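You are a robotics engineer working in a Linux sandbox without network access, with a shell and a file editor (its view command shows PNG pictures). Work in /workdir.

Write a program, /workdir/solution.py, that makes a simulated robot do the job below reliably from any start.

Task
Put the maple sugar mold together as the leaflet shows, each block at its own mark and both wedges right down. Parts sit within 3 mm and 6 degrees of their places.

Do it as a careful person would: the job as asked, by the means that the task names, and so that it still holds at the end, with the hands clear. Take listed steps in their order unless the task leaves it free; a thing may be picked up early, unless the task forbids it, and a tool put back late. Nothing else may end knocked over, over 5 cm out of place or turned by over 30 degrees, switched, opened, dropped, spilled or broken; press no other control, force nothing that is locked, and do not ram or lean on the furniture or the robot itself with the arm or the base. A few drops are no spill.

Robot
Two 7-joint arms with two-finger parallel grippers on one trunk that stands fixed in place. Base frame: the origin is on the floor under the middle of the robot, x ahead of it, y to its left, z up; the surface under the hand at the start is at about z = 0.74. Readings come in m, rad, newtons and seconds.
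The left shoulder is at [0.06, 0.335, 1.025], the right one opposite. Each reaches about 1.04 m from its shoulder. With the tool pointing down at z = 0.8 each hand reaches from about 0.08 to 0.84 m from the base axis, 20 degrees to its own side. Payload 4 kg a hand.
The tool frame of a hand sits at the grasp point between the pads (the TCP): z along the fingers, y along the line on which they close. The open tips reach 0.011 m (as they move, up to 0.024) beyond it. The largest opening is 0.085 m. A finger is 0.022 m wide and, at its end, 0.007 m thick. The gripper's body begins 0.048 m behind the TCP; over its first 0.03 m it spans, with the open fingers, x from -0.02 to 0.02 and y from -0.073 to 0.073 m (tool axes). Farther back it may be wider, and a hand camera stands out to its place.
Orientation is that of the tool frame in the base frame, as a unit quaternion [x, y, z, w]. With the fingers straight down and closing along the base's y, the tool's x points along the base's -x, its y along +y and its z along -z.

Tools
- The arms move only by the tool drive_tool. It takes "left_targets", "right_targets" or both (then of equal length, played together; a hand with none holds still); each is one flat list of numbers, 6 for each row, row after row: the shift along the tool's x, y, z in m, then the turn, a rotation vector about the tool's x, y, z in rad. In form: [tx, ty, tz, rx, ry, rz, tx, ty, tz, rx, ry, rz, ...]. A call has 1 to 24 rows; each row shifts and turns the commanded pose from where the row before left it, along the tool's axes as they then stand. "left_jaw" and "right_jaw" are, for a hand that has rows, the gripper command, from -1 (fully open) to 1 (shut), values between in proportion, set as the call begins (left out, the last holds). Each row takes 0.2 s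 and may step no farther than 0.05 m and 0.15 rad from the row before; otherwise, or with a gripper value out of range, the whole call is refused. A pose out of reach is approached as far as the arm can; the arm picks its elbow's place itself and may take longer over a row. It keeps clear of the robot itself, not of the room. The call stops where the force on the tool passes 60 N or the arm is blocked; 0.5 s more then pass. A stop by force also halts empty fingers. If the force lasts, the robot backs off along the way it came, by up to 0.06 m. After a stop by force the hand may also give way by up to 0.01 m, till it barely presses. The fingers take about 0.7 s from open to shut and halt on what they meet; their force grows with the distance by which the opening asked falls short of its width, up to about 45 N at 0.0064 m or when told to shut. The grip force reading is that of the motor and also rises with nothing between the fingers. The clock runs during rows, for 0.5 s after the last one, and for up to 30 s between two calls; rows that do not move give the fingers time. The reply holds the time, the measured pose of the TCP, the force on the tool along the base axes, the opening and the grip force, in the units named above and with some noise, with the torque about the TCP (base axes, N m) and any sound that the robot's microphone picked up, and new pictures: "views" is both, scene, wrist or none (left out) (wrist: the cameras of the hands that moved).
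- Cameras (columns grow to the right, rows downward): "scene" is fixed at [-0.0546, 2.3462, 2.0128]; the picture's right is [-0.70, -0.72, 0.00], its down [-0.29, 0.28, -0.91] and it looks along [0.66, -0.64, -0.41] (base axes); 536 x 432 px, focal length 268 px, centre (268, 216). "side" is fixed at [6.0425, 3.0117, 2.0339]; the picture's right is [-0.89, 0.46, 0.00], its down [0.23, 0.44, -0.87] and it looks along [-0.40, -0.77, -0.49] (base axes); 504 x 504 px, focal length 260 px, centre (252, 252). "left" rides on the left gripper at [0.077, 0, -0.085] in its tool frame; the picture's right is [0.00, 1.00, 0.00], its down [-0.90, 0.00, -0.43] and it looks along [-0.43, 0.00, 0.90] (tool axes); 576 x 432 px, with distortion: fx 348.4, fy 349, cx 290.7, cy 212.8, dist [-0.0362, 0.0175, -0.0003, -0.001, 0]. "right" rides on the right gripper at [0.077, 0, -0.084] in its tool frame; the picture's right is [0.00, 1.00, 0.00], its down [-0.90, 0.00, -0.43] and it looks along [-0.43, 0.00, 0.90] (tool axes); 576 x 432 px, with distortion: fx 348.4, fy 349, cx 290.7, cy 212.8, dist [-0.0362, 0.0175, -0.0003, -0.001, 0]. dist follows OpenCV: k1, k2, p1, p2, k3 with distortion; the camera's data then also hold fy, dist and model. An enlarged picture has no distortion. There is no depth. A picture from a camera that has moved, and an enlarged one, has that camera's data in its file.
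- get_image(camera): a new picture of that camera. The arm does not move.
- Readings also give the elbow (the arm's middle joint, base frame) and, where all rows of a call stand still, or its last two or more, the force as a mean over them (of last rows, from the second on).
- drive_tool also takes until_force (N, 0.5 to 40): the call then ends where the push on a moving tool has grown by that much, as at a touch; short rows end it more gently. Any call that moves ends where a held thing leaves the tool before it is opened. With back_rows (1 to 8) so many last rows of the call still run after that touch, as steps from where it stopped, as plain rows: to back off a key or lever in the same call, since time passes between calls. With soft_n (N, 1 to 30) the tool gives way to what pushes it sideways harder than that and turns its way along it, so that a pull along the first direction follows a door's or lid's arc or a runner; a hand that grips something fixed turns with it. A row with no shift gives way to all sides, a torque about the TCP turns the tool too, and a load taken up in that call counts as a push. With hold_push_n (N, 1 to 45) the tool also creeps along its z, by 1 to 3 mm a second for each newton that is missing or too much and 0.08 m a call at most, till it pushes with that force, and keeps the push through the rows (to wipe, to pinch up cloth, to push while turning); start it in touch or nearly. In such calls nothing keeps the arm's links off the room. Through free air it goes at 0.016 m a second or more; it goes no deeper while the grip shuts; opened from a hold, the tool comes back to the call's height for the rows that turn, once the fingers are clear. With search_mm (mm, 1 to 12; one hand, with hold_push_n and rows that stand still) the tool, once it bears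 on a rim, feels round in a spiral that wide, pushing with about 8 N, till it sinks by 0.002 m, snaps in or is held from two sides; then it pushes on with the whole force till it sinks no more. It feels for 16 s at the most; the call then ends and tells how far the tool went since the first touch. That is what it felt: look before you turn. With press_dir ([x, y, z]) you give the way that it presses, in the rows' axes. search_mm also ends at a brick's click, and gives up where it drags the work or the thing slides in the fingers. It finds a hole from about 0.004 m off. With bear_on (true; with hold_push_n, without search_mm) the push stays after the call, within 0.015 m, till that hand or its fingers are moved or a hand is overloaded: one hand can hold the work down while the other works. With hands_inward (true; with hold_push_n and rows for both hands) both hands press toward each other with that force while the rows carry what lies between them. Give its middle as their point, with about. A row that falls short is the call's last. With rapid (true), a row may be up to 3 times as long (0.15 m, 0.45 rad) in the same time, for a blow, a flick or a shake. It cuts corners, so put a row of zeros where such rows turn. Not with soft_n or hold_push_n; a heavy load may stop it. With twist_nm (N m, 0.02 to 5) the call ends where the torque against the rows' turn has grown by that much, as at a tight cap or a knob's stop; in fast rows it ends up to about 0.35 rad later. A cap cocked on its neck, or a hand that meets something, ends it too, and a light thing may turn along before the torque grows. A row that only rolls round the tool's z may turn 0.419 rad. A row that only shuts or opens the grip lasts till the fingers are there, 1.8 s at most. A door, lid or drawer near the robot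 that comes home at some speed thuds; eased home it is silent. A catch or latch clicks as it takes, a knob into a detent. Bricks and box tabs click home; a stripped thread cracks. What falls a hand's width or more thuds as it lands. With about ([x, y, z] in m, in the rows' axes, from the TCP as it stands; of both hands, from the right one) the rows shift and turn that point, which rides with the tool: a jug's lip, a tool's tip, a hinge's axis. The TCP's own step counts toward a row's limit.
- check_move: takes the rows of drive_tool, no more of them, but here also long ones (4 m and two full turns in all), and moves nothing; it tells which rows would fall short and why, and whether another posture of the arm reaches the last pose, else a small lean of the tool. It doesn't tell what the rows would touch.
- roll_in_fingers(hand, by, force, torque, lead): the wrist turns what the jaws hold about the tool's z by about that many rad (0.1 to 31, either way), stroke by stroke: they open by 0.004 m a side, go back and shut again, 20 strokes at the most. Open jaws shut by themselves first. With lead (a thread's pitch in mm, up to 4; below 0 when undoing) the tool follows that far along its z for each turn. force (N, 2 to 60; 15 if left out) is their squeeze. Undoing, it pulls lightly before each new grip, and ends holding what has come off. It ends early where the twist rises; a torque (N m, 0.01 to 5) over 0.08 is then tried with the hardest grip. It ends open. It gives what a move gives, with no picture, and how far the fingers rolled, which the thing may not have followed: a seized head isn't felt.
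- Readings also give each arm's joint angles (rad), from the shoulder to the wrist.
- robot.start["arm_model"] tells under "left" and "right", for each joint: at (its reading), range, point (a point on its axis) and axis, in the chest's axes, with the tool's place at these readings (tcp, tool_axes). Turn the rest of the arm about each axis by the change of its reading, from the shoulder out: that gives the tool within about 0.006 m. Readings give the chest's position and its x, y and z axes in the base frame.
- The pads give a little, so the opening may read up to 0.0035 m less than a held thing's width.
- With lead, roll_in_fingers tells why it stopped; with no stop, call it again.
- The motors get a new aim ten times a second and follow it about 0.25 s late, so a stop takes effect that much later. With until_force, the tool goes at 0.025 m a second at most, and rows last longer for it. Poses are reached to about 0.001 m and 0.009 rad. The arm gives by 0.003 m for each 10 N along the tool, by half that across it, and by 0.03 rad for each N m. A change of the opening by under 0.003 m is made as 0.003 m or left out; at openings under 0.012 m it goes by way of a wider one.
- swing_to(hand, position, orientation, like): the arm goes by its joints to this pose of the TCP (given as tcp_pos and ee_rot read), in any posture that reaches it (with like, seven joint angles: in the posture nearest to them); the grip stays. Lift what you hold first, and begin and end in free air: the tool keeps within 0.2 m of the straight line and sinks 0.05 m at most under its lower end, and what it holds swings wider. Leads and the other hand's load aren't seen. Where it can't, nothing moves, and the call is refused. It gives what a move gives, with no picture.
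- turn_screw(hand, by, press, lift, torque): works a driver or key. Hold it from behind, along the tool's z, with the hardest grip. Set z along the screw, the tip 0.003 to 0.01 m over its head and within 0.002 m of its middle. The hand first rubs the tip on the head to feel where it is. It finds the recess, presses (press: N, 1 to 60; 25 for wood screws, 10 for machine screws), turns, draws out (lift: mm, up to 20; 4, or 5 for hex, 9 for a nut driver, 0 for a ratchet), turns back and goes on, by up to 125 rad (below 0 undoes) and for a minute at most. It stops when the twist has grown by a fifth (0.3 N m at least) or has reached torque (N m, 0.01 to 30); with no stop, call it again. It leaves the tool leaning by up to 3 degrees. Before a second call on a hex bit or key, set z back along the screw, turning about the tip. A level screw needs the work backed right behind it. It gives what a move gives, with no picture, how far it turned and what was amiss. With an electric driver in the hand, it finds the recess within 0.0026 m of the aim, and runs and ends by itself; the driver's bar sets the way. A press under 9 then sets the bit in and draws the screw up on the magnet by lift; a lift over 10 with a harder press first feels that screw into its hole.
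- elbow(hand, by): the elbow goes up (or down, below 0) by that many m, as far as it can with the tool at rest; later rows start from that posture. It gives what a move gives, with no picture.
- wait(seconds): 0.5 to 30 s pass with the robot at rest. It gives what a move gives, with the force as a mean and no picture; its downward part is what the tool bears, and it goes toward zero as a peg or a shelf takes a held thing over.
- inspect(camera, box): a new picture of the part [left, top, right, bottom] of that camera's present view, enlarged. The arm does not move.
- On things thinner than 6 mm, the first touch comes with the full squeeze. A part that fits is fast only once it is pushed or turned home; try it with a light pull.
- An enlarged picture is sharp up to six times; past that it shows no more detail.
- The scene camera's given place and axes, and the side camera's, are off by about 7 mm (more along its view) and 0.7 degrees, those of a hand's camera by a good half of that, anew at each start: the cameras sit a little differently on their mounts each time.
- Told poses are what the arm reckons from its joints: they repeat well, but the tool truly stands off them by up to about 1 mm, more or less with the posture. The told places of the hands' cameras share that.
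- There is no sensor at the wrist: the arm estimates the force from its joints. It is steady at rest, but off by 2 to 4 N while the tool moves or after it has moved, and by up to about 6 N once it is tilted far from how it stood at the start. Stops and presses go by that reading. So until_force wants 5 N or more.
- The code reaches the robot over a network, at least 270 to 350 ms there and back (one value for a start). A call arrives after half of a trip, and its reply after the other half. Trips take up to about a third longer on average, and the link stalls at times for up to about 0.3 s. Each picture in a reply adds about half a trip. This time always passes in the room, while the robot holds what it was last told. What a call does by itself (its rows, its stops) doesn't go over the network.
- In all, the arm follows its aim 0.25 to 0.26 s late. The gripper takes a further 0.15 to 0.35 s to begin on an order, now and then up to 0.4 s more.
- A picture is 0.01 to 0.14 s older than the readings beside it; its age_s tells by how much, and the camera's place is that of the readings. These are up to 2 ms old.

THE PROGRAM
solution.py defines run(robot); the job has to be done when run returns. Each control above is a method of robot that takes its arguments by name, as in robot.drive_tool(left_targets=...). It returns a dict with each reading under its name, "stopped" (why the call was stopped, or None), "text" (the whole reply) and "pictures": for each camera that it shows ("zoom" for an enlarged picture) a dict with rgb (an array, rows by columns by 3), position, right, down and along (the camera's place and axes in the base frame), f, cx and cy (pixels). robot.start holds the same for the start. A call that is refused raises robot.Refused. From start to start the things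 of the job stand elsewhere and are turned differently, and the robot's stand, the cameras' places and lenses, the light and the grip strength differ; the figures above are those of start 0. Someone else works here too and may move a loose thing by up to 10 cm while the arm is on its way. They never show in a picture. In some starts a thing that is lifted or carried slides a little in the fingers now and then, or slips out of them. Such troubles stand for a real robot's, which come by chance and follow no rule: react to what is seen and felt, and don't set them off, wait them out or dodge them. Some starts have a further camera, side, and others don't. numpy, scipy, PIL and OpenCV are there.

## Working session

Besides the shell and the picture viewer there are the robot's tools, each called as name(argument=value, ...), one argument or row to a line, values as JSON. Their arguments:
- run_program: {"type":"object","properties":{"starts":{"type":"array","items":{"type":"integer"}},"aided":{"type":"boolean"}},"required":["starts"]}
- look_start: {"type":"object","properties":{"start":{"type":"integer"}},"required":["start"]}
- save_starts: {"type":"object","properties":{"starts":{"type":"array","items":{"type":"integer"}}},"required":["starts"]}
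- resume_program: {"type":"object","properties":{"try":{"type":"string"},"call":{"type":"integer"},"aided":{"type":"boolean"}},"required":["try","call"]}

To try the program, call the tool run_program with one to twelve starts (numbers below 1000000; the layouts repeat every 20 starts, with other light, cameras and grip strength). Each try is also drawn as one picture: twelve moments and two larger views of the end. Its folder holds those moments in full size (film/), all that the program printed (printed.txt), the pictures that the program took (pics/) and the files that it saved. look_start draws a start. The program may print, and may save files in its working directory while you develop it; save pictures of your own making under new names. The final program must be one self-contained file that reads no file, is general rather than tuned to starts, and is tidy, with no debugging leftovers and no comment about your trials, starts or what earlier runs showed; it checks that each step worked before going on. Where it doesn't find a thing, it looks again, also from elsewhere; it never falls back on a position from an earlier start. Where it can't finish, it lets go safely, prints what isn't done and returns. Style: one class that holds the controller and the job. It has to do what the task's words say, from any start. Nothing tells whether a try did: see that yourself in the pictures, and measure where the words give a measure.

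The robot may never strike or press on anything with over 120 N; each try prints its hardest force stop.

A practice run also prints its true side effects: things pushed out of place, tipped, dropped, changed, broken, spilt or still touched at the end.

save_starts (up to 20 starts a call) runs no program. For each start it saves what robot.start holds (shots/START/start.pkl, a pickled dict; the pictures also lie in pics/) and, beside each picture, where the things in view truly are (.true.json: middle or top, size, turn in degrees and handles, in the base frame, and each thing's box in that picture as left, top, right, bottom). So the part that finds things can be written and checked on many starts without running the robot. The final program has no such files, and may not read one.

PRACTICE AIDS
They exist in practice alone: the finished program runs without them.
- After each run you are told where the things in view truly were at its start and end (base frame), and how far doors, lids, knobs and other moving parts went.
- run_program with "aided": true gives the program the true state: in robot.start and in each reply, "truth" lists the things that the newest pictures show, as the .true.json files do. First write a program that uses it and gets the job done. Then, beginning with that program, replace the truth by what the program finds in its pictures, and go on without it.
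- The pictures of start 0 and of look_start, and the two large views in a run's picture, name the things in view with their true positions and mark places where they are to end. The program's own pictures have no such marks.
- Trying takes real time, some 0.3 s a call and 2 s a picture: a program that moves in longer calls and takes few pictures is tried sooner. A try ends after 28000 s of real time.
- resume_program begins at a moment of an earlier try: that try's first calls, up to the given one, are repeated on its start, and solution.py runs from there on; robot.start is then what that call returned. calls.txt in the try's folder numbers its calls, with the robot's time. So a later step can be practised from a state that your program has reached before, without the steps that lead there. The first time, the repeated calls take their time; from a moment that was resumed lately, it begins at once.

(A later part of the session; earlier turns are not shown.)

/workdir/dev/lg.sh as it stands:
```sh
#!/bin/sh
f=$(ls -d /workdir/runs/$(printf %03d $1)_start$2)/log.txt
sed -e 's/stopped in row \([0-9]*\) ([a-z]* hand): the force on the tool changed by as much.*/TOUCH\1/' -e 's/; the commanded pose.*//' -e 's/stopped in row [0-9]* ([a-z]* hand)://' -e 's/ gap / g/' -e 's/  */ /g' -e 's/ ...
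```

```bash
cd /workdir && cat dev/debug_tail.py dev/ed.py dev/show.py dev/common.py
```

```text
# ======== development only
import pickle, time, traceback, sys
np.set_printoptions(precision=2, suppress=True, linewidth=200)
K6 = np.array([1e3] * 3 + [1 / DEG] * 3)
LOG = open('log.txt', 'w')
def log(*a): _print(*a, file=LOG, flush=True)
_print = print
def print(*a, **k):
    _print(*a, **k); log('SAID', *a)
    if sys.exc_info()[0]: log('   at', ' < '.join('%s:%d' % (f.name, f.lineno) for f in traceback.extract_tb(sys.exc_info()[2])[::-1] if f.name != 'g'))
STATE = Record(n=0, calls=0, view=None, job=None, depth=0, drops=0)
def wrap_method(name, before=None, after=None):
    f = getattr(MoldBuilder, name)
    def g(self, *a, **k):
        if before: before(self, *a, **k)
        t = time.process_time()
        r = f(self, *a, **k)
        if after: after(self, r, time.process_time() - t, *a, **k)
        return r
    setattr(MoldBuilder, name, g)
def snap(self):
    v = STATE.view
    if v is not None:
        pickle.dump(dict(camera=v.camera, tool=v.tool, focal=v.focal, centre=v.centre, hand=v.hand, gap=STATE.gap, mount=self.mount[v.hand],
                         bodies=[(t.kind, t.pose.copy(), t.seat.name if t.seat else None) for t in self.things]), open('v%03d.pkl' % v.n, 'wb'))
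def after_picture(self, v, dt, hand):
    STATE.n += 1; v.n = STATE.n; STATE.view = v; STATE.gap = self.gap(hand); snap(self)
    log('  pic', v.n, hand)
wrap_method('picture', after=after_picture)
_fit = fit_pose
FITLOG = []
def fit_pose(views, shape, guess, spread, others=(), search=True):
    r = _fit(views, shape, guess, spread, others, search)
    STATE.lastfit = r
    if STATE.depth == 0: FITLOG.append((shape.kind, r))
    return r
def before_see(self, *a): FITLOG.clear(); STATE.before = {id(t): t.pose for t in self.things}
def after_see(self, r, dt, view, thing=None, *a):
    snap(self)
    t = thing if hasattr(thing, 'shape') else self.base
    f = next((f for k, f in FITLOG if np.allclose(f.pose, t.pose, atol=1e-7)), FITLOG[0][1])
    mates = [(k, '%.2f' % g.support, g.count) for k, g in FITLOG if k != 'mold'] if t is self.base else ''
    log('    see', t.kind, '%.2f' % f.support, f.count, 'n%d' % len(FITLOG), twist_between(STATE.before[id(t)], t.pose) * K6, *[' '.join(map(str, m)) for m in mates])
for _n in ('see_thing', 'see_held', 'see_mold'): wrap_method(_n, before_see, after_see)
def quiet(self, *a): STATE.depth += 1; STATE.before = {id(t): t.pose for t in self.things}; STATE.keep = list(self.things)
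def loud(self, r, dt, *a):
    STATE.depth -= 1; snap(self)
    log('STOCK %.0fs' % dt, 'missing', self.missing(), 'lost', self.mold_lost, 'table %.4f' % self.table)
    for t in self.things:
        if id(t) not in STATE.before or max(apart(STATE.before[id(t)], t.pose) / np.array([.003, .06])) > 1:
            log('    +', t.kind, apply(t.pose, t.shape.middle) * 1e3, Rotation.from_matrix(t.pose[:3, :3]).as_euler('ZYX', True).round(0), t.seat.name if t.seat else '')
wrap_method('take_stock', quiet, loud)
def after_choose(self, p, dt, options):
    if p is None: return log('CHOOSE none of', len(options), '%.1fs' % dt)
    log('CHOOSE', describe(p), 'of', len(options), '%.1fs' % dt)
def describe(p):
    return ' '.join(map(str, (p.thing.kind, p.hand, [s.seat.name for s in p.stations if hasattr(s, 'seat')], 'cost %.2f' % p.cost, 'tip', (p.grasp @ shift(z=tip_depth(p.width)))[:3, 3] * 1e3, 'dir', p.grasp[:3, 2],
        'w %.0f' % (p.width * 1e3), np.round(np.array(p.openings) * 1e3), 'lean', np.round([np.arccos(-(s.pose @ p.grasp)[2, 2]) / DEG for s in p.stations]))))
wrap_method('choose', after=after_choose)
wrap_method('plan_pass', after=lambda self, r, dt, *a: log('PASS %.1fs' % dt, *((describe(r[0]), '\n   ->', describe(r[1]), '\n   at', r[2][:3, 3], [(r[2] @ p.grasp)[:3, 2] for p in r[:2]]) if r else ['none'])))
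wrap_method('in_reach', after=lambda self, r, dt, *a: r or log('  not in reach'))
def after_sight(self, r, dt, hand, seat):
    o = self.offset_from(seat, self.held[hand]) * 1e3; log('   offset', o.min(0), o.max(0))
wrap_method('sight', after=after_sight)
def after_seated(self, r, dt, t, s):
    snap(self); log('SEATED', s.name)
def after_seen(self, r, dt, views, t, s):
    f = STATE.lastfit; o = self.offset_from(s, Record(kind=t.kind, shape=t.shape, pose=f.pose)) * 1e3
    if not r or len(views) == 1 or not self.open_seats(): log('   check', s.name[-12:], r, '%.2f' % f.support, f.count, o.min(0).round(1), o.max(0).round(1))
wrap_method('seen_seated', after=after_seen)
wrap_method('mark_seated', after=after_seated)
for _n in ('recover', 'put_down', 'hand_over', 'survey', 'press_home'): wrap_method(_n, before=lambda self, *a, n=_n: log(n.upper()))
def after_aim(self, r, dt, hand, asked):
    R, k = self.readings, STATE.last
    log('  drive t%.0f' % R['t'], hand[0], len(k[hand + '_targets']) // 6, 'err', twist_between(asked, self.tool[hand]) * K6, 'F', np.array(R[hand + '_wrist_force']).round(1), 'gap %.1f' % (self.gap(hand) * 1e3), 'q7 %.1f' % R[hand + '_joint angles'][6],
        'SEARCH' if 'search_mm' in k else 'uf%d' % k['until_force'] if 'until_force' in k else '', R['stopped'] or '', [l for l in R['text'].split('\n') if 'sound' in l.lower() or 'heard' in l.lower()] or '')
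wrap_method('follow_aim', after=after_aim)
class Counting:
    def __init__(self, robot): self.robot = robot; self.start = robot.start; self.Refused = robot.Refused
    def __getattr__(self, name):
        def call(**k):
            STATE.calls += 1; STATE.last = k
            return getattr(self.robot, name)(**k)
        return call
def checkpoint(self, *a):
    log('CHECKPOINT', STATE.calls)
    state = {k: v for k, v in vars(self).items() if k not in ('robot', 'readings')}
    shapes = [vars(t).pop('shape') for t in self.things]
    pickle.dump((state, STATE.calls, STATE.n), open('state%d.pkl' % STATE.calls, 'wb'))
    for t, s in zip(self.things, shapes): t.shape = s
wrap_method('advance', before=checkpoint)
def run(robot):
    robot = Counting(robot)
    if RESUME:
        job = MoldBuilder.__new__(MoldBuilder); job.robot = robot
        state, STATE.calls, STATE.n = pickle.load(open(RESUME, 'rb')); job.done = False; vars(job).update(state); job.steps = leaflet_steps()
        seats = {s.name: s for s in itertools.chain(*job.steps)}
        for t in job.things: t.shape = SHAPES[t.kind]; t.seat = t.seat and seats[t.seat.name]
        job.note(robot.wait(seconds=0.5))
    else:
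        job = MoldBuilder(robot)
    try:
        job.build()
    except Exception as e:
        log(traceback.format_exc()); print('CRASH', repr(e))
    print('seated', sum(bool(t.seat) for t in job.things), 't', job.readings['t'], 'cpu %.0f' % time.process_time())
def edit(f,*pairs):
    p='/workdir/'+f; s=open(p).read()
    for a,b in zip(pairs[::2],pairs[1::2]):
        assert s.count(a)==1,(s.count(a),a)
        s=s.replace(a,b)
    open(p,'w').write(s)
def method(name,new,f='src/e_job.py',indent='    '):
    import re
    p='/workdir/'+f; s=open(p).read()
    a=s.index('\n'+indent+'def '+name+'(')+1
    m=re.compile(r'\n\n+(?='+indent+r'[^ \n])|\n\n+(?=[^ \n])').search(s,a)
    b=m.start() if m else len(s.rstrip('\n'))
    s=s[:a]+new.strip('\n')+s[b:] if new.strip() else s[:a].rstrip('\n')+s[b:]
    open(p,'w').write(s)
def function(f,name,new): method(name,new,f,'')
# show.py run start [raw] n n n
exec(open('/workdir/dev/common.py').read())
r,s=map(int,sys.argv[1:3]); ims=[]
for a in sys.argv[3:]:
    v=runview(r,s,int(a.strip('r'))); k=1.3
    im=overlay(v,[] if 'r' in a else [(SHAPES[b[0]],b[1]) for b in v.bodies],k)[::-1,::-1].copy(); cv2.putText(im,a,(5,25),0,.8,(255,255,255),2); ims.append(im)
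save(ims,min(3,len(ims)) if len(ims)!=4 else 2,'/workdir/pics/t.jpg',rot=False)
import sys,json,glob,pickle,os
src=''.join(open(f).read() for f in sorted(glob.glob('/workdir/src/[a-e]*.py')))
exec(src)
from PIL import Image
np.set_printoptions(precision=2,suppress=True,linewidth=170)
def view_from(p):
    cam=pose_of(p['position'],Rotation.from_matrix(np.array([p['right'],p['down'],p['along']]).T).as_matrix())
    rgb=p['rgb']; c=np.array([p['cx'],p['cy']])-0.5
    if 'dist' in p:
        K=np.array([[p['f'],0,c[0]],[0,p['fy'],c[1]],[0,0,1]]); K2=K.copy(); K2[1,1]=p['f']
        rgb=cv2.undistort(rgb,K,np.array(p['dist']),None,K2)
    return Record(rgb=rgb,image=cv2.GaussianBlur(rgb.astype(np.float32),(0,0),0.7),camera=cam,told=cam,shares=None,focal=p['f'],centre=c,hand_bodies=[])
def load_pkl(f): return view_from(pickle.load(open(f,'rb'))[0])
def load_png(f):
    p=json.load(open(f[:-4]+'.json')); p['rgb']=np.array(Image.open(f).convert('RGB')); return view_from(p)
def overlay(view,bodies,k=2):
    im=cv2.resize(view.rgb,None,fx=k,fy=k,interpolation=cv2.INTER_CUBIC)
    for sh,po in bodies:
        P=apply(po,sh.points); ok=unobstructed(view,apply(po,sh.probes),list(bodies)+list(view.hand_bodies))&(np.einsum('nki,ni->nk',sh.normals,sh.points-apply(inverse(po),view.camera[:3,3])).prod(1)<=0)
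        for u in project(view,P[ok]):
            if np.abs(u).max()<5000: cv2.circle(im,tuple(np.rint(((u+.5)*k-.5)*16).astype(int).tolist()),12,(0,255,255),-1,cv2.LINE_AA,4)
    return im
def save(ims,cols,out,rot=True):
    h=max(i.shape[0] for i in ims); w=max(i.shape[1] for i in ims)
    W=np.zeros((h*((len(ims)+cols-1)//cols),w*cols,3),np.uint8)
    for i,im in enumerate(ims):
        if rot: im=im[::-1,::-1]
        W[(i//cols)*h:(i//cols)*h+im.shape[0],(i%cols)*w:(i%cols)*w+im.shape[1]]=im
    Image.fromarray(W).save(out,quality=90)
def P(x,y,z,yaw): return shift(x,y,z)@turn('z',yaw*DEG)
def rectify(view,plane,xs,ys,res=0.2):
    X,Y=np.meshgrid(np.arange(xs[0],xs[1],res),np.arange(ys[1],ys[0],-res))
    u=project(view,apply(plane,np.stack([X,Y,0*X],-1)*MM)).astype(np.float32)
    return cv2.remap(view.rgb,u,None,cv2.INTER_CUBIC)
def gridded(view,plane,xs,ys,res=0.2,g=10):
    im=rectify(view,plane,xs,ys,res); ov=im.copy()
    for x in np.arange(np.ceil(xs[0]/g)*g,xs[1],g):
        u=int(round((x-xs[0])/res)); cv2.line(ov,(u,0),(u,im.shape[0]),(0,255,255),1); cv2.putText(im,'%d'%x,(u+2,12),0,0.4,(255,255,255),1); cv2.putText(ov,'%d'%x,(u+2,12),0,0.4,(255,255,255),1)
    for y in np.arange(np.ceil(ys[0]/g)*g,ys[1],g):
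        v=int(round((ys[1]-y)/res)); cv2.line(ov,(0,v),(im.shape[1],v),(0,255,255),1); cv2.putText(im,'%d'%y,(2,v-2),0,0.4,(255,255,255),1); cv2.putText(ov,'%d'%y,(2,v-2),0,0.4,(255,255,255),1)
    return cv2.addWeighted(im,.65,ov,.35,0)
from scipy.spatial import cKDTree
def dimfit(build,params,groups,iters=5,free=None,show=None,spread=[.004]*3+[.01]*3):
    """groups: list of [views, pose, others]"""
    names=free or list(params)
    for it in range(iters):
        sh=build(**params); D=[]
        for n in names:
            s2=build(**{**params,n:params[n]+0.01}); d,i=cKDTree(np.c_[s2.points,np.abs(s2.directions)*1e-3]).query(np.c_[sh.points,np.abs(sh.directions)*1e-3]); dd=(s2.points[i]-sh.points)/0.01; dd[d>5e-5]=0; D.append(dd)
        D=np.stack(D,2); K=len(names); N=K+6*len(groups)
        A=[];b=[];w=[]
        for g,G in enumerate(groups):
            r=fit_pose(G[0],sh,G[1],spread,G[2] if len(G)>2 else (),search=it==0); G[1]=r.pose
            if it==iters-1: print(' support %.2f'%r.support,end='')
            for v in G[0]:
                ch,st,sl=edge_profiles(v,sh,r.pose,G[2] if len(G)>2 else (),8,5000)
                off,wt=nearest_edges(st,np.zeros(len(ch)))
                row=np.zeros((len(ch),N)); row[:,:K]=np.einsum('ni,nik->nk',sl[:,:3]@r.pose[:3,:3],D[ch]); row[:,K+6*g:K+6*g+6]=sl
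                A.append(row);b.append(off);w.append(wt)
        A=np.vstack(A);b=np.concatenate(b);w=np.concatenate(w);x=np.zeros(N)
        pr=np.r_[np.ones(K)*0.5,np.tile(np.array(spread)**-2.,len(groups))]
        for wd in (3,2,1.5,1,1):
            t=w/(1+((b-A@x)/wd)**2)**2; H=(A.T*t)@A+np.diag(pr); x=np.linalg.solve(H,A.T@(t*b))
        for i,n in enumerate(names): params[n]+=x[i]
        for g,G in enumerate(groups): G[1]=nudged(G[1],x[K+6*g:K+6*g+6])
    sd=np.sqrt(np.diag(np.linalg.inv(H)))
    print('\n',', '.join('%s %.2f(%.2f)'%(n,params[n],sd[i]) for i,n in enumerate(names)))
    return build(**params)
def L(r,*ns): return [load_pkl(glob.glob(f'/workdir/runs/{r:03d}_*/{n}.pkl')[0]) for n in ns]
def dataset(s):
    f=f'/workdir/runs/007_start{s}/views.pkl' if s else '/workdir/runs/006_start0/views.pkl'
    V=pickle.load(open(f,'rb'))[:11]; out=[]; truth=[]
    for p in V:
        v=view_from(p); v.hand=p['hand']; v.tool=p['tool']; v.gap=p['gap']; out.append(v)
        for t in p.get('truth') or []:
            if not any(t['name']==u['name'] and np.abs(np.subtract(t['centre'],u['centre'])).max()<.004 for u in truth): truth.append(t)
    return out,truth
NAMES={'mold base':'base','tree block':'tree','heart block':'heart','star block':'star','divider':'divider','mold side':'side','yoke':'yoke','wedge':'wedge','mold frame board':'frame board','mold print board':'print board'}
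def truth_pose(t):
    sh=SHAPES[NAMES[t['name']]]
    return P(*t['centre'],t['yaw'])@shift(*(-(sh.low+sh.high)/2))
STARTS=[0,2,4,6,7,10,14,16,17]
def reference():
    R=pickle.load(open('/workdir/dev/ref.pkl','rb'))
    H=make_shape("hand",smooth=hand_solids(.085)[:7],step=50)
    for V,_ in R.values():
        for v in V: v.image=cv2.GaussianBlur(v.rgb.astype(np.float32),(0,0),0.7); v.hand_bodies=[(H,v.tool)]; v.shares=None
    return R
def layout(s):
    T=[]
    for f in sorted(glob.glob(f'/workdir/shots/{s}/pics/*.true.json')):
        d=json.load(open(f)); d=d if isinstance(d,list) else d.get('things',d)
        for t in d:
            if 'centre' in t and not any(t['name']==u['name'] and np.abs(np.subtract(t['centre'],u['centre'])).max()<.004 for u in T): T.append(t)
    return T
def plan_image(bodies,label='',k=420):
    im=np.full((int(k*.95),int(k*1.3),3),255,np.uint8)
    uv=lambda p:np.c_[(0.65-p[:,1])*k,(1.1-p[:,0])*k].astype(np.int32)
    col={'base':(230,180,100),'side':(190,80,50),'yoke':(70,40,20),'wedge':(255,0,255),'divider':(200,140,0),'leaflet':(200,200,200),'tree':(0,160,0),'heart':(255,0,0),'star':(220,220,0)}
    for n,p in sorted(bodies,key=lambda b:'board' not in b[0]):
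        for i,so in enumerate(SHAPES[n].solids):
            h=cv2.convexHull(uv(apply(p,so))); cv2.fillConvexPoly(im,h,col.get(n,(150,180,220)))
            if n=='base' or 'board' in n: cv2.polylines(im,[h],True,(0,0,0))
    for g in (1,-1): cv2.circle(im,tuple(uv(np.array([[.06,.335*g]]))[0].tolist()),int(.70*k),(0,0,255))
    cv2.putText(im,label,(5,20),0,.7,(0,0,0),2); return im
def rundir(r,s): return glob.glob(f'/workdir/runs/{r:03d}_start{s}*')[0]
def runview(r,s,n):
    d=rundir(r,s); f=sorted(glob.glob(d+'/pics/*_zoom.png'),key=lambda f:int(os.path.basename(f).split('_')[0]))[n-1]; p=pickle.load(open(d+'/v%03d.pkl'%n,'rb'))
    rgb=np.array(Image.open(f).convert('RGB')); v=Record(rgb=rgb,shares=None,image=cv2.GaussianBlur(rgb.astype(np.float32),(0,0),0.7),**p)
    v.hand_bodies=[(hand_at(v.gap).jaws,v.tool)]; return v
```

run_program(
  starts=[0,2,3,7,11,12],
)

```text
start 0: the program ran to its end; ended at 853 s after 458 calls; force stops 0; side effects: none; picture: runs/018_start0/film.png
truly, at the start (base frame, m): mold base middle [0.504, -0.006, 0.771], turned -180.0 degrees; tree block middle [0.413, -0.384, 0.749], turned 95.0 degrees; heart block middle [0.522, -0.175, 0.756], turned -85.0 degrees; star block middle [0.525, -0.304, 0.76], turned 45.0 degrees; divider middle [0.61, -0.245, 0.783], turned -90.0 degrees; divider middle [0.61, -0.305, 0.783], turned -90.0 degrees; divider middle [0.61, -0.365, 0.783], turned -90.0 degrees; mold side middle [0.508, 0.32, 0.773], turned -90.0 degrees; yoke middle [0.62, 0.391, 0.773], turned 0.0 degrees; wedge middle [0.683, 0.354, 0.781], turned -90.0 degrees; mold side middle [0.56, 0.32, 0.773], turned 90.0 degrees; yoke middle [0.62, 0.247, 0.773], turned 0.0 degrees; wedge middle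 [0.683, 0.284, 0.781], turned -90.0 degrees; mold print board middle [0.565, -0.305, 0.752], turned -90.0 degrees; mold frame board middle [0.598, 0.32, 0.76], turned -90.0 degrees; sugar mold leaflet middle [0.847, 0.077, 0.873], turned -92.0 degrees
truly, at the end (base frame, m): mold base middle [0.507, -0.006, 0.771], turned -180.0 degrees; tree block middle [0.565, -0.009, 0.767], turned 180.0 degrees; heart block middle [0.507, -0.009, 0.767], turned -180.0 degrees; star block middle [0.449, -0.009, 0.767], turned 180.0 degrees; divider middle [0.421, -0.01, 0.788], turned 180.0 degrees; divider middle [0.537, -0.008, 0.788], turned 0.0 degrees; divider middle [0.479, -0.009, 0.788], turned 180.0 degrees; mold side middle [0.508, -0.046, 0.78], turned 0.0 degrees; yoke middle [0.395, -0.005, 0.793], turned -180.0 degrees; wedge middle [0.394, 0.041, 0.804], turned 0.0 degrees; mold side middle [0.508, 0.028, 0.78], turned -180.0 degrees; yoke middle [0.621, -0.004, 0.793], turned 179.0 degrees; wedge middle [0.621, 0.042, 0.804], turned -1.0 degrees; mold print board middle [0.565, -0.305, 0.752], turned -90.0 degrees; mold frame board middle [0.598, 0.32, 0.76], turned -90.0 degrees; battery charger middle [0.46, 0.78, 0.89], turned 90.0 degrees
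The mold is put together.
seated 12 t 853.1 cpu 54

start 2: the program ran to its end; ended at 968 s after 509 calls; force stops 0; side effects: none; picture: runs/018_start2/film.png
truly, at the start (base frame, m): mold base middle [0.583, -0.117, 0.771], turned 179.0 degrees; tree block middle [0.476, -0.469, 0.76], turned 178.0 degrees; heart block middle [0.516, -0.282, 0.757], turned 90.0 degrees; star block middle [0.507, -0.405, 0.76], turned -90.0 degrees; divider middle [0.61, -0.345, 0.783], turned -90.0 degrees; divider middle [0.61, -0.405, 0.783], turned -90.0 degrees; divider middle [0.61, -0.465, 0.783], turned -90.0 degrees; mold side middle [0.485, 0.2, 0.773], turned -90.0 degrees; yoke middle [0.62, 0.337, 0.768], turned -43.0 degrees; wedge middle [0.66, 0.235, 0.781], turned -90.0 degrees; mold side middle [0.537, 0.2, 0.773], turned 90.0 degrees; yoke middle [0.692, 0.076, 0.751], turned -132.0 degrees; wedge middle [0.66, 0.165, 0.781], turned -90.0 degrees; mold frame board middle [0.575, 0.2, 0.76], turned -90.0 degrees; mold print board middle [0.565, -0.405, 0.752], turned -90.0 degrees
truly, at the end (base frame, m): mold base middle [0.487, -0.059, 0.771], turned 180.0 degrees; heart block middle [0.488, -0.062, 0.767], turned -180.0 degrees; star block middle [0.429, -0.061, 0.767], turned -180.0 degrees; divider middle [0.4, -0.061, 0.788], turned 180.0 degrees; divider middle [0.459, -0.062, 0.788], turned -180.0 degrees; mold side middle [0.488, -0.025, 0.78], turned 179.0 degrees; yoke middle [0.601, -0.06, 0.793], turned 180.0 degrees; wedge middle [0.66, 0.235, 0.781], turned -90.0 degrees; mold side middle [0.487, -0.099, 0.78], turned 0.0 degrees; yoke middle [0.35, -0.392, 0.751], turned 178.0 degrees; wedge middle [0.66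, 0.165, 0.781], turned -90.0 degrees; battery charger middle [0.46, 0.68, 0.89], turned 90.0 degrees; mold print board middle [0.565, -0.405, 0.752], turned -90.0 degrees; mold frame board middle [0.575, 0.2, 0.76], turned -90.0 degrees
truly, parts that move: battery charger power button slides from 0 (shut) to 3 (open) mm: -0 at the start, -0 to -0 on the way, -0 at the end
Setback: the side slipped out of the left hand.
Setback: the divider slipped out of the right hand.
Setback: the left hand did not get where it should: None.
Setback: the right hand did not get where it should: None.
Setback: the left hand did not get where it should: None.
Setback: the left hand did not get where it should: None.
Setback: the left hand did not get where it should: None.
Setback: the left hand did not get where it should: None.
Setback: the left hand did not get where it should: None.
Not done: star-end yoke, tree-end wedge, star-end wedge.
seated 9 t 968.3 cpu 66

start 3: the program ran to its end; ended at 925 s after 491 calls; force stops 0; side effects: none; picture: runs/018_start3/film.png
truly, at the start (base frame, m): mold base middle [0.565, -0.118, 0.771], turned -19.0 degrees; tree block middle [0.47, -0.457, 0.749], turned -126.0 degrees; heart block middle [0.572, -0.318, 0.76], turned -166.0 degrees; star block middle [0.557, -0.405, 0.76], turned -90.0 degrees; divider middle [0.66, -0.345, 0.783], turned -90.0 degrees; divider middle [0.66, -0.405, 0.783], turned -90.0 degrees; divider middle [0.66, -0.465, 0.783], turned -90.0 degrees; mold side middle [0.552, 0.207, 0.773], turned -88.0 degrees; yoke middle [0.647, 0.313, 0.768], turned -174.0 degrees; wedge middle [0.725, 0.249, 0.781], turned -88.0 degrees; mold side middle [0.604, 0.209, 0.773], turned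 92.0 degrees; yoke middle [0.666, 0.139, 0.773], turned 2.0 degrees; wedge middle [0.728, 0.179, 0.781], turned -88.0 degrees; mold frame board middle [0.642, 0.211, 0.76], turned -88.0 degrees; mold print board middle [0.615, -0.405, 0.752], turned -90.0 degrees
truly, at the end (base frame, m): mold base middle [0.454, -0.042, 0.771], turned -20.0 degrees; tree block middle [0.401, -0.019, 0.767], turned -20.0 degrees; heart block middle [0.455, -0.039, 0.767], turned -20.0 degrees; star block middle [0.509, -0.059, 0.767], turned -20.0 degrees; divider middle [0.428, -0.028, 0.788], turned -20.0 degrees; divider middle [0.482, -0.048, 0.788], turned -20.0 degrees; divider middle [0.536, -0.068, 0.788], turned -20.0 degrees; mold side middle [0.468, -0.004, 0.78], turned 160.0 degrees; yoke middle [0.56, -0.081, 0.793], turned -20.0 degrees; wedge middle [0.544, -0.125, 0.804], turned -20.0 degrees; mold side middle [0.442, -0.074, 0.78], turned -20.0 degrees; yoke middle [0.348, -0.004, 0.793], turned -20.0 degrees; wedge middle [0.332, -0.048, 0.804], turned 160.0 degrees; battery charger middle [0.51, 0.68, 0.89], turned 90.0 degrees; battery charger power button middle [0.468, 0.728, 0.923], slid to -0.0 (shut 0.0, open 0.003); mold print board middle [0.615, -0.405, 0.752], turned -90.0 degrees
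truly, parts that move: battery charger power button slides from 0 (shut) to 3 (open) mm: -0 at the start, -0 to -0 on the way, -0 at the end
Setback: the tree is not where it was.
The mold is put together.
seated 12 t 924.7 cpu 56

start 7: the program ran to its end; ended at 859 s after 476 calls; force stops 0; side effects: none; picture: runs/018_start7/film.png
truly, at the start (base frame, m): mold base middle [0.566, -0.009, 0.771], turned -19.0 degrees; tree block middle [0.426, -0.399, 0.749], turned -59.0 degrees; heart block middle [0.485, -0.225, 0.759], turned 155.0 degrees; star block middle [0.488, -0.305, 0.759], turned -9.0 degrees; divider middle [0.638, -0.236, 0.783], turned -89.0 degrees; divider middle [0.639, -0.296, 0.783], turned -89.0 degrees; divider middle [0.64, -0.356, 0.783], turned -89.0 degrees; mold side middle [0.497, 0.299, 0.773], turned -90.0 degrees; yoke middle [0.69, 0.429, 0.762], turned 27.0 degrees; mold side middle [0.549, 0.3, 0.773], turned 90.0 degrees; yoke middle [0.609, 0.228, 0.773], turned 0.0 degrees; wedge middle [0.672, 0.266, 0.781], turned -90.0 degrees; mold frame board middle [0.587, 0.3, 0.76], turned -90.0 degrees; mold print board middle [0.594, -0.296, 0.752], turned -89.0 degrees; sugar mold leaflet middle [0.853, -0.111, 0.873], turned -90.0 degrees
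truly, at the end (base frame, m): mold base middle [0.502, 0.019, 0.771], turned -14.0 degrees; tree block middle [0.446, 0.036, 0.767], turned -14.0 degrees; heart block middle [0.502, 0.022, 0.767], turned -14.0 degrees; star block middle [0.559, 0.008, 0.767], turned -14.0 degrees; divider middle [0.586, 0.001, 0.788], turned -14.0 degrees; divider middle [0.474, 0.029, 0.788], turned -14.0 degrees; divider middle [0.53, 0.015, 0.788], turned -14.0 degrees; mold side middle [0.493, -0.014, 0.78], turned -14.0 degrees; yoke middle [0.61, -0.009, 0.793], turned -14.0 degrees; wedge middle [0.599, -0.054, 0.804], turned 167.0 degrees; mold side middle [0.511, 0.058, 0.78], turned 166.0 degrees; yoke middle [0.391, 0.045, 0.793], turned -14.0 degrees; wedge middle [0.379, 0.0, 0.804], turned -18.0 degrees; mold frame board middle [0.587, 0.3, 0.76], turned -90.0 degrees; mold print board middle [0.594, -0.296, 0.752], turned -89.0 degrees; battery charger middle [0.46, 0.78, 0.89], turned 90.0 degrees
The mold is put together.
seated 12 t 858.6 cpu 55

start 11: the program ran to its end; ended at 910 s after 492 calls; force stops 0; side effects: none; picture: runs/018_start11/film.png
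truly, at the start (base frame, m): mold base middle [0.667, 0.031, 0.771], turned 103.0 degrees; tree block middle [0.557, -0.329, 0.76], turned -90.0 degrees; heart block middle [0.557, -0.181, 0.76], turned -90.0 degrees; star block middle [0.529, -0.257, 0.76], turned -7.0 degrees; divider middle [0.66, -0.195, 0.783], turned -90.0 degrees; divider middle [0.66, -0.255, 0.783], turned -90.0 degrees; divider middle [0.66, -0.315, 0.783], turned -90.0 degrees; mold side middle [0.535, 0.35, 0.773], turned -90.0 degrees; yoke middle [0.719, 0.464, 0.768], turned -123.0 degrees; mold side middle [0.584, 0.379, 0.773], turned 90.0 degrees; yoke middle [0.689, 0.231, 0.768], turned -87.0 degrees; wedge middle [0.71, 0.315, 0.781], turned -90.0 degrees; mold print board middle [0.615, -0.255, 0.752], turned -90.0 degrees; mold frame board middle [0.625, 0.35, 0.76], turned -90.0 degrees
truly, at the end (base frame, m): mold base middle [0.49, 0.03, 0.771], turned 100.0 degrees; tree block middle [0.496, -0.028, 0.767], turned 100.0 degrees; heart block middle [0.487, 0.03, 0.767], turned 100.0 degrees; star block middle [0.478, 0.087, 0.767], turned 99.0 degrees; divider middle [0.473, 0.115, 0.788], turned -80.0 degrees; divider middle [0.492, 0.0, 0.788], turned -80.0 degrees; divider middle [0.482, 0.058, 0.788], turned -81.0 degrees; mold side middle [0.524, 0.035, 0.78], turned 100.0 degrees; yoke middle [0.472, 0.142, 0.793], turned 100.0 degrees; wedge middle [0.518, 0.15, 0.804], turned -81.0 degrees; mold side middle [0.451, 0.023, 0.78], turned -81.0 degrees; yoke middle [0.51, -0.082, 0.793], turned 99.0 degrees; wedge middle [0.555, -0.074, 0.804], turned 100.0 degrees; mold frame board middle [0.625, 0.35, 0.76], turned -90.0 degrees; mold print board middle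 [0.615, -0.255, 0.752], turned -90.0 degrees; battery charger middle [0.51, 0.83, 0.89], turned 90.0 degrees
Setback: the jaws did not close on the tree as they should.
The mold is put together.
seated 12 t 909.4 cpu 56

start 12: the program ran to its end; ended at 896 s after 478 calls; force stops 0; side effects: none; picture: runs/018_start12/film.png
truly, at the start (base frame, m): mold base middle [0.62, -0.034, 0.771], turned -11.0 degrees; tree block middle [0.461, -0.334, 0.749], turned -117.0 degrees; heart block middle [0.589, -0.199, 0.76], turned -65.0 degrees; star block middle [0.559, -0.312, 0.76], turned -87.0 degrees; divider middle [0.658, -0.246, 0.783], turned -87.0 degrees; divider middle [0.662, -0.306, 0.783], turned -87.0 degrees; divider middle [0.665, -0.366, 0.783], turned -87.0 degrees; mold side middle [0.544, 0.298, 0.773], turned -89.0 degrees; yoke middle [0.718, 0.449, 0.762], turned -130.0 degrees; wedge middle [0.718, 0.335, 0.781], turned -89.0 degrees; mold side middle [0.596, 0.298, 0.773], turned 91.0 degrees; yoke middle [0.703, 0.195, 0.768], turned -106.0 degrees; wedge middle [0.719, 0.265, 0.781], turned -89.0 degrees; mold frame board middle [0.634, 0.299, 0.76], turned -89.0 degrees; mold print board middle [0.617, -0.309, 0.752], turned -87.0 degrees; sugar mold leaflet middle [0.897, -0.149, 0.873], turned -88.0 degrees
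truly, at the end (base frame, m): mold base middle [0.528, 0.052, 0.771], turned -15.0 degrees; tree block middle [0.473, 0.07, 0.767], turned -15.0 degrees; heart block middle [0.529, 0.055, 0.767], turned -15.0 degrees; star block middle [0.585, 0.04, 0.767], turned -15.0 degrees; divider middle [0.613, 0.033, 0.788], turned -15.0 degrees; divider middle [0.501, 0.063, 0.788], turned -15.0 degrees; divider middle [0.557, 0.048, 0.788], turned -15.0 degrees; mold side middle [0.538, 0.091, 0.78], turned 165.0 degrees; yoke middle [0.419, 0.08, 0.793], turned -14.0 degrees; wedge middle [0.408, 0.035, 0.804], turned 166.0 degrees; mold side middle [0.52, 0.019, 0.78], turned -15.0 degrees; yoke middle [0.638, 0.022, 0.793], turned -14.0 degrees; wedge middle [0.626, -0.023, 0.804], turned 166.0 degrees; mold print board middle [0.617, -0.309, 0.752], turned -87.0 degrees; mold frame board middle [0.634, 0.299, 0.76], turned -89.0 degrees; battery charger middle [0.51, 0.78, 0.89], turned 90.0 degrees
The mold is put together.
seated 12 t 895.8 cpu 53
```

```bash
cd /workdir && dev/lg.sh 18 2 | grep -v '^  drive\|^  pic\|^    see\|^   offset' | tail -80
```

```text
 check tree block None 0.00 0 [0. 0. 0.] [0. 0. 0.]
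 check heart block None 0.00 0 [0. 0. 0.] [0. 0. 0.]
 check star block None 0.00 0 [0. 0. 0.] [0. 0. 0.]
 check ree-end yoke None 0.00 1 [0. 0. 0.] [0. 0. 0.]
 check in-edge side None 0.90 13 [0.9 -0.3 -0.2] [1. 0.5 0.1]
 check ter the star None 0.00 0 [0. 0. 0.] [0. 0. 0.]
STOCK 1s missing {} lost False table 0.7402
CHECKPOINT 465
CHOOSE none of 0 0.0s
PASS 0.3s yoke right [] cost 1.60 tip [4.47 -1.2 35. ] dir [0.97 -0.26 0. ] w 18 [40.] lean [15.] 
 -> yoke left ['star-end yoke'] cost 2.93 tip [0. -54. 29.5] dir [0. -0. -1.] w 22 [32.] lean [0.] 
 at [0.4 0.09 0.81] [array([0.17, 0.66, -0.73]), array([-0.09, -0.73, -0.68])]
 drive t880 l 8 err [-0.6 1.1 -0.7 -0.22 0.12 0.21] F [-1. 0.2 0.7] g84.7 q7 2.1 
CHOOSE yoke right [] cost 1.60 tip [4.47 -1.2 35. ] dir [0.97 -0.26 0. ] w 18 [40.] lean [15.] of 1 0.0s
 drive t885 r 21 err [-2.58 -0.53 -0.27 -0.23 -0.02 0.29] F [0.2 1.9 -0.7] g40.5 q7 1.6 
 pic 109 right
 see yoke 0.94 355 n5 [1.17 -0.15 -0.66 -0.28 -0.2 0.04]
 drive t889 r 4 err [-1.89 -0.77 -0.1 0.05 0.18 0.25] F [0.2 1.9 -3.2] g40.5 q7 1.6 
 drive t890 r 1 err [-2.09 -0.77 0. 0.05 0.18 0.25] F [0.2 1.7 -3.1] g40.5 q7 1.6 
 pic 110 right
 see yoke 0.88 335 n1 [0.05 -0.35 0.24 0.05 -0.08 0.05]
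 drive t893 r 1 err [-1.03 0.24 -0.15 -0. 0.26 0.2 ] F [0. 1.3 -2.9] g40.5 q7 1.6 
 drive t895 r 8 err [-0.48 -0.98 -0.57 0.13 -0.09 0.11] F [-0.7 0.8 0.4] g40.5 q7 1.6 uf9 
 drive t897 r 1 err [-0.48 -0.68 -0.05 0.09 -0.07 0.2 ] F [-0.9 0.8 0.9] g18.0 q7 1.6 
 drive t898 r 2 err [-0.68 -0.24 0.16 0.09 -0.06 0.05] F [-1. 1.9 -1.1] g18.0 q7 1.6 
 pic 111 right
 see yoke 0.91 264 n1 [0.27 -0.38 -0.01 0.04 -0.02 0.06]
CHECKPOINT 480
CHOOSE none of 0 0.0s
PASS 0.1s yoke right [] cost 0.38 tip [4.64 -0.4 35.39] dir [0.97 -0.26 0. ] w 18 [] lean [] 
 -> yoke left ['star-end yoke'] cost 2.63 tip [0. -48. 34.5] dir [0. -0. -1.] w 22 [32.] lean [0.] 
 at [0.41 0.08 0.81] [array([-0.36, 0.63, -0.69]), array([0.4 , -0.56, -0.72])]
HAND_OVER
 drive t903 r 12 err [-0.39 -0.24 1.07 0.04 0.1 0.14] F [-3.4 0.9 -1.1] g18.0 q7 2.6 
 pic 112 right
 see yoke 0.93 264 n1 [0. 0.16 -0.24 0.14 0.02 0.01]
 drive t908 l 11 err [-0.92 23.67 13.24 3.43 3.21 2.22] F [-0.5 0.8 0.9] g37.7 q7 2.8 
SAID Setback: the left hand did not get where it should: None.
 at travel:1050 < hover_over:1376 < hand_over:1457 < deliver:1448 < advance:1625 < build:1648
CHECKPOINT 484
RECOVER
 drive t910 r 6 err [-0.5 -0.2 0.2 -0. -0. 0. ] F [-4.4 -0.5 -3.2] g18.0 q7 2.6 
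 drive t916 r 21 err [-1.7 0.3 0.2 -0.22 -0.12 -0.06] F [-3.8 1.2 -0.3] g18.0 q7 1.7 
 drive t918 l 24 err [4.21 -34.88 -37.12 12.8 -32.91 -150. ] F [-0.3 -0.4 0.3] g85.3 q7 2.8 
 drive t921 l 13 err [9.98 -60.03 -31.47 12.82 -32.44 -150.04] F [0.8 -0.3 0.7] g85.3 q7 1.1 
SAID Setback: the left hand did not get where it should: None.
 at travel:1050 < look_from:1088 < look_round:1115 < recover:1611 < advance:1619 < build:1648
CHECKPOINT 488
RECOVER
 drive t927 l 24 err [-0.02 -0.31 -0.27 -0.11 -0.15 -0.31] F [0.4 -0.1 -0.3] g85.3 q7 -2.0 
 drive t928 l 1 err [0.28 -0.41 -0.17 -0.11 -0.15 -0.31] F [0.3 -0.2 -0.1] g85.3 q7 -2.0 
 pic 113 left
 drive t932 l 12 err [-5.07 18.1 -2.69 -3.03 -4.15 -13.77] F [-1. -0.1 2.4] g85.3 q7 -3.1 
SAID Setback: the left hand did not get where it should: None.
 at travel:1050 < look_from:1088 < look_round:1115 < recover:1611 < advance:1619 < build:1648
CHECKPOINT 493
RECOVER
 drive t935 l 9 err [-0.27 0.22 0.03 0.24 -0.37 0.02] F [-1.6 -1. -0.8] g85.3 q7 -2.1 
 pic 114 left
 drive t940 l 12 err [-4.62 16.45 -1.89 -2.36 -3.58 -11.64] F [-1.3 0.1 -1.8] g85.3 q7 -3.1 
SAID Setback: the left hand did not get where it should: None.
 at travel:1050 < look_from:1088 < look_round:1115 < recover:1611 < advance:1619 < build:1648
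CHECKPOINT 497
RECOVER
 drive t942 l 10 err [0.03 -0.58 -0.17 0.24 -0.31 0.27] F [0.3 -1.2 3.8] g85.3 q7 -2.0 
 pic 115 left
 drive t947 l 12 err [-5.46 13.37 -1.89 -1.46 -3.43 -10.38] F [-1. 0.8 -0.5] g85.3 q7 -3.1 
SAID Setback: the left hand did not get where it should: None.
 at travel:1050 < look_from:1088 < look_round:1115 < recover:1611 < advance:1619 < build:1648
 drive t953 l 24 err [0.62 0.56 -0.36 -0.14 -0.09 0.05] F [-1.2 0.3 1.7] g85.3 q7 0.5 
 drive t956 l 13 err [0.4 0.4 -0.6 -0.09 -0.06 -0.1 ] F [0.8 -1.2 1.7] g85.3 q7 1.8 
PUT_DOWN
CHOOSE yoke right [] cost 3.82 tip [4.48 -0.3 35.47] dir [0.97 -0.26 -0. ] w 18 [30.] lean [15.] of 147 0.0s
 drive t959 r 10 err [-1.02 -0.01 0.61 0.03 0.05 -0.06] F [1.5 1.2 -3. ] g18.0 q7 0.4 
 drive t962 r 10 err [-1.22 -0.21 5.11 -0.02 0.15 0.02] F [-0.2 0.9 -2.1] g18.0 q7 0.3 uf7 TOUCH10
 drive t964 r 1 err [0.1 0. 0. 0. -0. 0. ] F [-0.2 0.7 -2.1] g29.9 q7 0.3 
 drive t966 r 6 err [0.12 0.4 0.57 -0.09 -0.06 0.01] F [-1.1 1.1 -0.5] g29.9 q7 0.5 
 drive t968 r 10 err [-1. -0.3 0.2 0.22 -0.29 -0.21] F [-1.7 -0.2 -1.2] g29.9 q7 1.9 
SAID Not done: star-end yoke, tree-end wedge, star-end wedge.
SAID seated 9 t 968.3 cpu 66
```

```bash
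cd /workdir && dev/lg.sh 18 2 | tail -130
```

```text
 drive t788 l 24 err [4.82 -10.54 -1.81 -5.02 -3.96 -26.71] F [-1.7 2.8 1.3] g18.0 q7 -0.3 
 drive t789 l 24 err [37.37 -74.54 36.35 10.6 -52.31 -160.08] F [-0.4 -0.5 1.5] g18.0 q7 -0.3 
SAID Setback: the left hand did not get where it should: None.
 at travel:1050 < hand_over:1454 < deliver:1448 < advance:1625 < build:1648
CHECKPOINT 428
RECOVER
 drive t794 l 19 err [-0.5 0.2 -0.6 0.09 0.06 0.15] F [-1.1 0.4 0.2] g18.0 q7 2.7 
 drive t800 r 24 err [0.17 0.05 -0.28 -0.18 0.09 -0.04] F [-2.4 2.8 -0.3] g85.3 q7 -1.5 
 drive t803 r 8 err [-0.02 -0.45 -0.6 -0.12 -0.12 -0.15] F [-2.6 1.1 -0.3] g85.3 q7 -2.4 
 pic 101 right
 drive t807 r 7 err [0.62 -0.3 0.55 0.02 0.1 0.04] F [-3.4 -0.1 -0.8] g85.3 q7 -3.1 
 pic 102 right
 drive t812 r 24 err [4.63 -16.09 -0.67 0.38 0.63 -85.22] F [-1.3 -0.8 -1.1] g85.3 q7 -1.4 
 drive t814 r 19 err [11.51 -43.06 -4.2 1.61 -1.06 133.02] F [-0.5 -0.4 -1.3] g85.3 q7 -1.4 
SAID Setback: the right hand did not get where it should: None.
 at travel:1050 < look_from:1088 < look_round:1115 < recover:1611 < advance:1619 < build:1648
CHECKPOINT 438
RECOVER
 drive t816 r 9 err [0.27 0.38 1.07 0.07 -0.17 0.11] F [-1.7 -0.4 0.2] g85.3 q7 -2.1 
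 pic 103 right
 drive t821 r 9 err [0.07 0.23 -0.23 0.11 -0.42 -0.11] F [-2.3 -0.2 -2.7] g85.3 q7 -3.0 
 pic 104 right
 drive t828 r 24 err [0.12 0.16 -0.65 -0.1 0.05 0.2 ] F [0.1 -1. -2.5] g85.3 q7 -0.1 
 drive t832 r 17 err [-0.03 -0.38 0.57 -0.17 -0.16 0.17] F [-1. 0. -2.6] g85.3 q7 1.9 
 pic 105 right
 check er the heart None 0.97 141 [-0.8 0.1 0. ] [0.2 0.2 0.1]
 check star block None 0.85 128 [0.7 -0.4 -0.4] [0.8 -0.3 -0.3]
 check ter the star None 0.00 1 [0. 0. 0.] [0. 0. 0.]
STOCK 2s missing {} lost False table 0.7402
CHECKPOINT 448
PUT_DOWN
 drive t841 r 17 err [0.3 -1. 1.3 -0.19 0.13 0.1 ] F [-0.6 1. -3. ] g85.3 q7 2.1 
CHOOSE yoke left [] cost 3.46 tip [3.77 23.94 34.74] dir [1. 0.01 0.01] w 18 [30.] lean [1.] of 140 0.0s
 drive t845 l 17 err [-0.04 -0.5 -0.13 0.07 0.03 0.04] F [-0.3 0.5 1.7] g18.0 q7 1.2 
 drive t848 l 9 err [0.16 -0.3 4.97 0.07 -0.09 -0.08] F [-1.1 0.5 1.3] g18.0 q7 1.3 uf7 TOUCH9
 drive t849 l 1 err [0. -0.1 0. -0. 0. 0. ] F [-1.1 0.4 1.1] g29.9 q7 1.3 
 drive t851 l 6 err [0.19 0.21 0.71 -0.11 -0. 0. ] F [-1.3 1. -0.3] g29.9 q7 1.2 
CHECKPOINT 454
RECOVER
 drive t853 l 6 err [-0.31 -0.11 0.61 -0.11 -0.12 0. ] F [-1.2 1.3 0.4] g29.9 q7 1.1 
 drive t858 l 17 err [-0.81 0.27 -0.27 -0.16 0.05 0.38] F [-0.4 0.1 0.3] g84.7 q7 -0.6 
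 pic 106 left
 drive t863 l 12 err [-0.05 0.46 0.71 -0.01 -0.16 0.25] F [-2.3 1.2 0.9] g84.7 q7 -2.1 
 pic 107 left
 drive t870 l 24 err [-0.17 0.48 -0.24 -0. -0.06 0.03] F [-2.2 -1.1 0.2] g84.7 q7 -0.1 
 drive t875 l 19 err [-0.29 0.13 0.03 -0.13 -0.07 -0.06] F [-2.1 0.8 0.4] g84.7 q7 2.0 
 pic 108 left
 check ed-edge side None 0.84 141 [0.8 -0.3 -1.2] [0.9 0.2 -0.5]
 check er the heart None 0.00 0 [0. 0. 0.] [0. 0. 0.]
 check ter the tree None 0.00 0 [0. 0. 0.] [0. 0. 0.]
 check tree block None 0.00 0 [0. 0. 0.] [0. 0. 0.]
 check heart block None 0.00 0 [0. 0. 0.] [0. 0. 0.]
 check star block None 0.00 0 [0. 0. 0.] [0. 0. 0.]
 check ree-end yoke None 0.00 1 [0. 0. 0.] [0. 0. 0.]
 check in-edge side None 0.90 13 [0.9 -0.3 -0.2] [1. 0.5 0.1]
 check ter the star None 0.00 0 [0. 0. 0.] [0. 0. 0.]
STOCK 1s missing {} lost False table 0.7402
CHECKPOINT 465
CHOOSE none of 0 0.0s
PASS 0.3s yoke right [] cost 1.60 tip [4.47 -1.2 35. ] dir [0.97 -0.26 0. ] w 18 [40.] lean [15.] 
 -> yoke left ['star-end yoke'] cost 2.93 tip [0. -54. 29.5] dir [0. -0. -1.] w 22 [32.] lean [0.] 
 at [0.4 0.09 0.81] [array([0.17, 0.66, -0.73]), array([-0.09, -0.73, -0.68])]
 drive t880 l 8 err [-0.6 1.1 -0.7 -0.22 0.12 0.21] F [-1. 0.2 0.7] g84.7 q7 2.1 
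CHOOSE yoke right [] cost 1.60 tip [4.47 -1.2 35. ] dir [0.97 -0.26 0. ] w 18 [40.] lean [15.] of 1 0.0s
 drive t885 r 21 err [-2.58 -0.53 -0.27 -0.23 -0.02 0.29] F [0.2 1.9 -0.7] g40.5 q7 1.6 
 pic 109 right
 see yoke 0.94 355 n5 [1.17 -0.15 -0.66 -0.28 -0.2 0.04]
 drive t889 r 4 err [-1.89 -0.77 -0.1 0.05 0.18 0.25] F [0.2 1.9 -3.2] g40.5 q7 1.6 
 drive t890 r 1 err [-2.09 -0.77 0. 0.05 0.18 0.25] F [0.2 1.7 -3.1] g40.5 q7 1.6 
 pic 110 right
 see yoke 0.88 335 n1 [0.05 -0.35 0.24 0.05 -0.08 0.05]
 drive t893 r 1 err [-1.03 0.24 -0.15 -0. 0.26 0.2 ] F [0. 1.3 -2.9] g40.5 q7 1.6 
 drive t895 r 8 err [-0.48 -0.98 -0.57 0.13 -0.09 0.11] F [-0.7 0.8 0.4] g40.5 q7 1.6 uf9 
 drive t897 r 1 err [-0.48 -0.68 -0.05 0.09 -0.07 0.2 ] F [-0.9 0.8 0.9] g18.0 q7 1.6 
 drive t898 r 2 err [-0.68 -0.24 0.16 0.09 -0.06 0.05] F [-1. 1.9 -1.1] g18.0 q7 1.6 
 pic 111 right
 see yoke 0.91 264 n1 [0.27 -0.38 -0.01 0.04 -0.02 0.06]
CHECKPOINT 480
CHOOSE none of 0 0.0s
PASS 0.1s yoke right [] cost 0.38 tip [4.64 -0.4 35.39] dir [0.97 -0.26 0. ] w 18 [] lean [] 
 -> yoke left ['star-end yoke'] cost 2.63 tip [0. -48. 34.5] dir [0. -0. -1.] w 22 [32.] lean [0.] 
 at [0.41 0.08 0.81] [array([-0.36, 0.63, -0.69]), array([0.4 , -0.56, -0.72])]
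HAND_OVER
 drive t903 r 12 err [-0.39 -0.24 1.07 0.04 0.1 0.14] F [-3.4 0.9 -1.1] g18.0 q7 2.6 
 pic 112 right
 see yoke 0.93 264 n1 [0. 0.16 -0.24 0.14 0.02 0.01]
 drive t908 l 11 err [-0.92 23.67 13.24 3.43 3.21 2.22] F [-0.5 0.8 0.9] g37.7 q7 2.8 
SAID Setback: the left hand did not get where it should: None.
 at travel:1050 < hover_over:1376 < hand_over:1457 < deliver:1448 < advance:1625 < build:1648
CHECKPOINT 484
RECOVER
 drive t910 r 6 err [-0.5 -0.2 0.2 -0. -0. 0. ] F [-4.4 -0.5 -3.2] g18.0 q7 2.6 
 drive t916 r 21 err [-1.7 0.3 0.2 -0.22 -0.12 -0.06] F [-3.8 1.2 -0.3] g18.0 q7 1.7 
 drive t918 l 24 err [4.21 -34.88 -37.12 12.8 -32.91 -150. ] F [-0.3 -0.4 0.3] g85.3 q7 2.8 
 drive t921 l 13 err [9.98 -60.03 -31.47 12.82 -32.44 -150.04] F [0.8 -0.3 0.7] g85.3 q7 1.1 
SAID Setback: the left hand did not get where it should: None.
 at travel:1050 < look_from:1088 < look_round:1115 < recover:1611 < advance:1619 < build:1648
CHECKPOINT 488
RECOVER
 drive t927 l 24 err [-0.02 -0.31 -0.27 -0.11 -0.15 -0.31] F [0.4 -0.1 -0.3] g85.3 q7 -2.0 
 drive t928 l 1 err [0.28 -0.41 -0.17 -0.11 -0.15 -0.31] F [0.3 -0.2 -0.1] g85.3 q7 -2.0 
 pic 113 left
 drive t932 l 12 err [-5.07 18.1 -2.69 -3.03 -4.15 -13.77] F [-1. -0.1 2.4] g85.3 q7 -3.1 
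SAID Setback: the left hand did not get where it should: None.
 at travel:1050 < look_from:1088 < look_round:1115 < recover:1611 < advance:1619 < build:1648
CHECKPOINT 493
RECOVER
 drive t935 l 9 err [-0.27 0.22 0.03 0.24 -0.37 0.02] F [-1.6 -1. -0.8] g85.3 q7 -2.1 
 pic 114 left
 drive t940 l 12 err [-4.62 16.45 -1.89 -2.36 -3.58 -11.64] F [-1.3 0.1 -1.8] g85.3 q7 -3.1 
SAID Setback: the left hand did not get where it should: None.
 at travel:1050 < look_from:1088 < look_round:1115 < recover:1611 < advance:1619 < build:1648
CHECKPOINT 497
RECOVER
 drive t942 l 10 err [0.03 -0.58 -0.17 0.24 -0.31 0.27] F [0.3 -1.2 3.8] g85.3 q7 -2.0 
 pic 115 left
 drive t947 l 12 err [-5.46 13.37 -1.89 -1.46 -3.43 -10.38] F [-1. 0.8 -0.5] g85.3 q7 -3.1 
SAID Setback: the left hand did not get where it should: None.
 at travel:1050 < look_from:1088 < look_round:1115 < recover:1611 < advance:1619 < build:1648
 drive t953 l 24 err [0.62 0.56 -0.36 -0.14 -0.09 0.05] F [-1.2 0.3 1.7] g85.3 q7 0.5 
 drive t956 l 13 err [0.4 0.4 -0.6 -0.09 -0.06 -0.1 ] F [0.8 -1.2 1.7] g85.3 q7 1.8 
PUT_DOWN
CHOOSE yoke right [] cost 3.82 tip [4.48 -0.3 35.47] dir [0.97 -0.26 -0. ] w 18 [30.] lean [15.] of 147 0.0s
 drive t959 r 10 err [-1.02 -0.01 0.61 0.03 0.05 -0.06] F [1.5 1.2 -3. ] g18.0 q7 0.4 
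 drive t962 r 10 err [-1.22 -0.21 5.11 -0.02 0.15 0.02] F [-0.2 0.9 -2.1] g18.0 q7 0.3 uf7 TOUCH10
 drive t964 r 1 err [0.1 0. 0. 0. -0. 0. ] F [-0.2 0.7 -2.1] g29.9 q7 0.3 
 drive t966 r 6 err [0.12 0.4 0.57 -0.09 -0.06 0.01] F [-1.1 1.1 -0.5] g29.9 q7 0.5 
 drive t968 r 10 err [-1. -0.3 0.2 0.22 -0.29 -0.21] F [-1.7 -0.2 -1.2] g29.9 q7 1.9 
SAID Not done: star-end yoke, tree-end wedge, star-end wedge.
SAID seated 9 t 968.3 cpu 66
```

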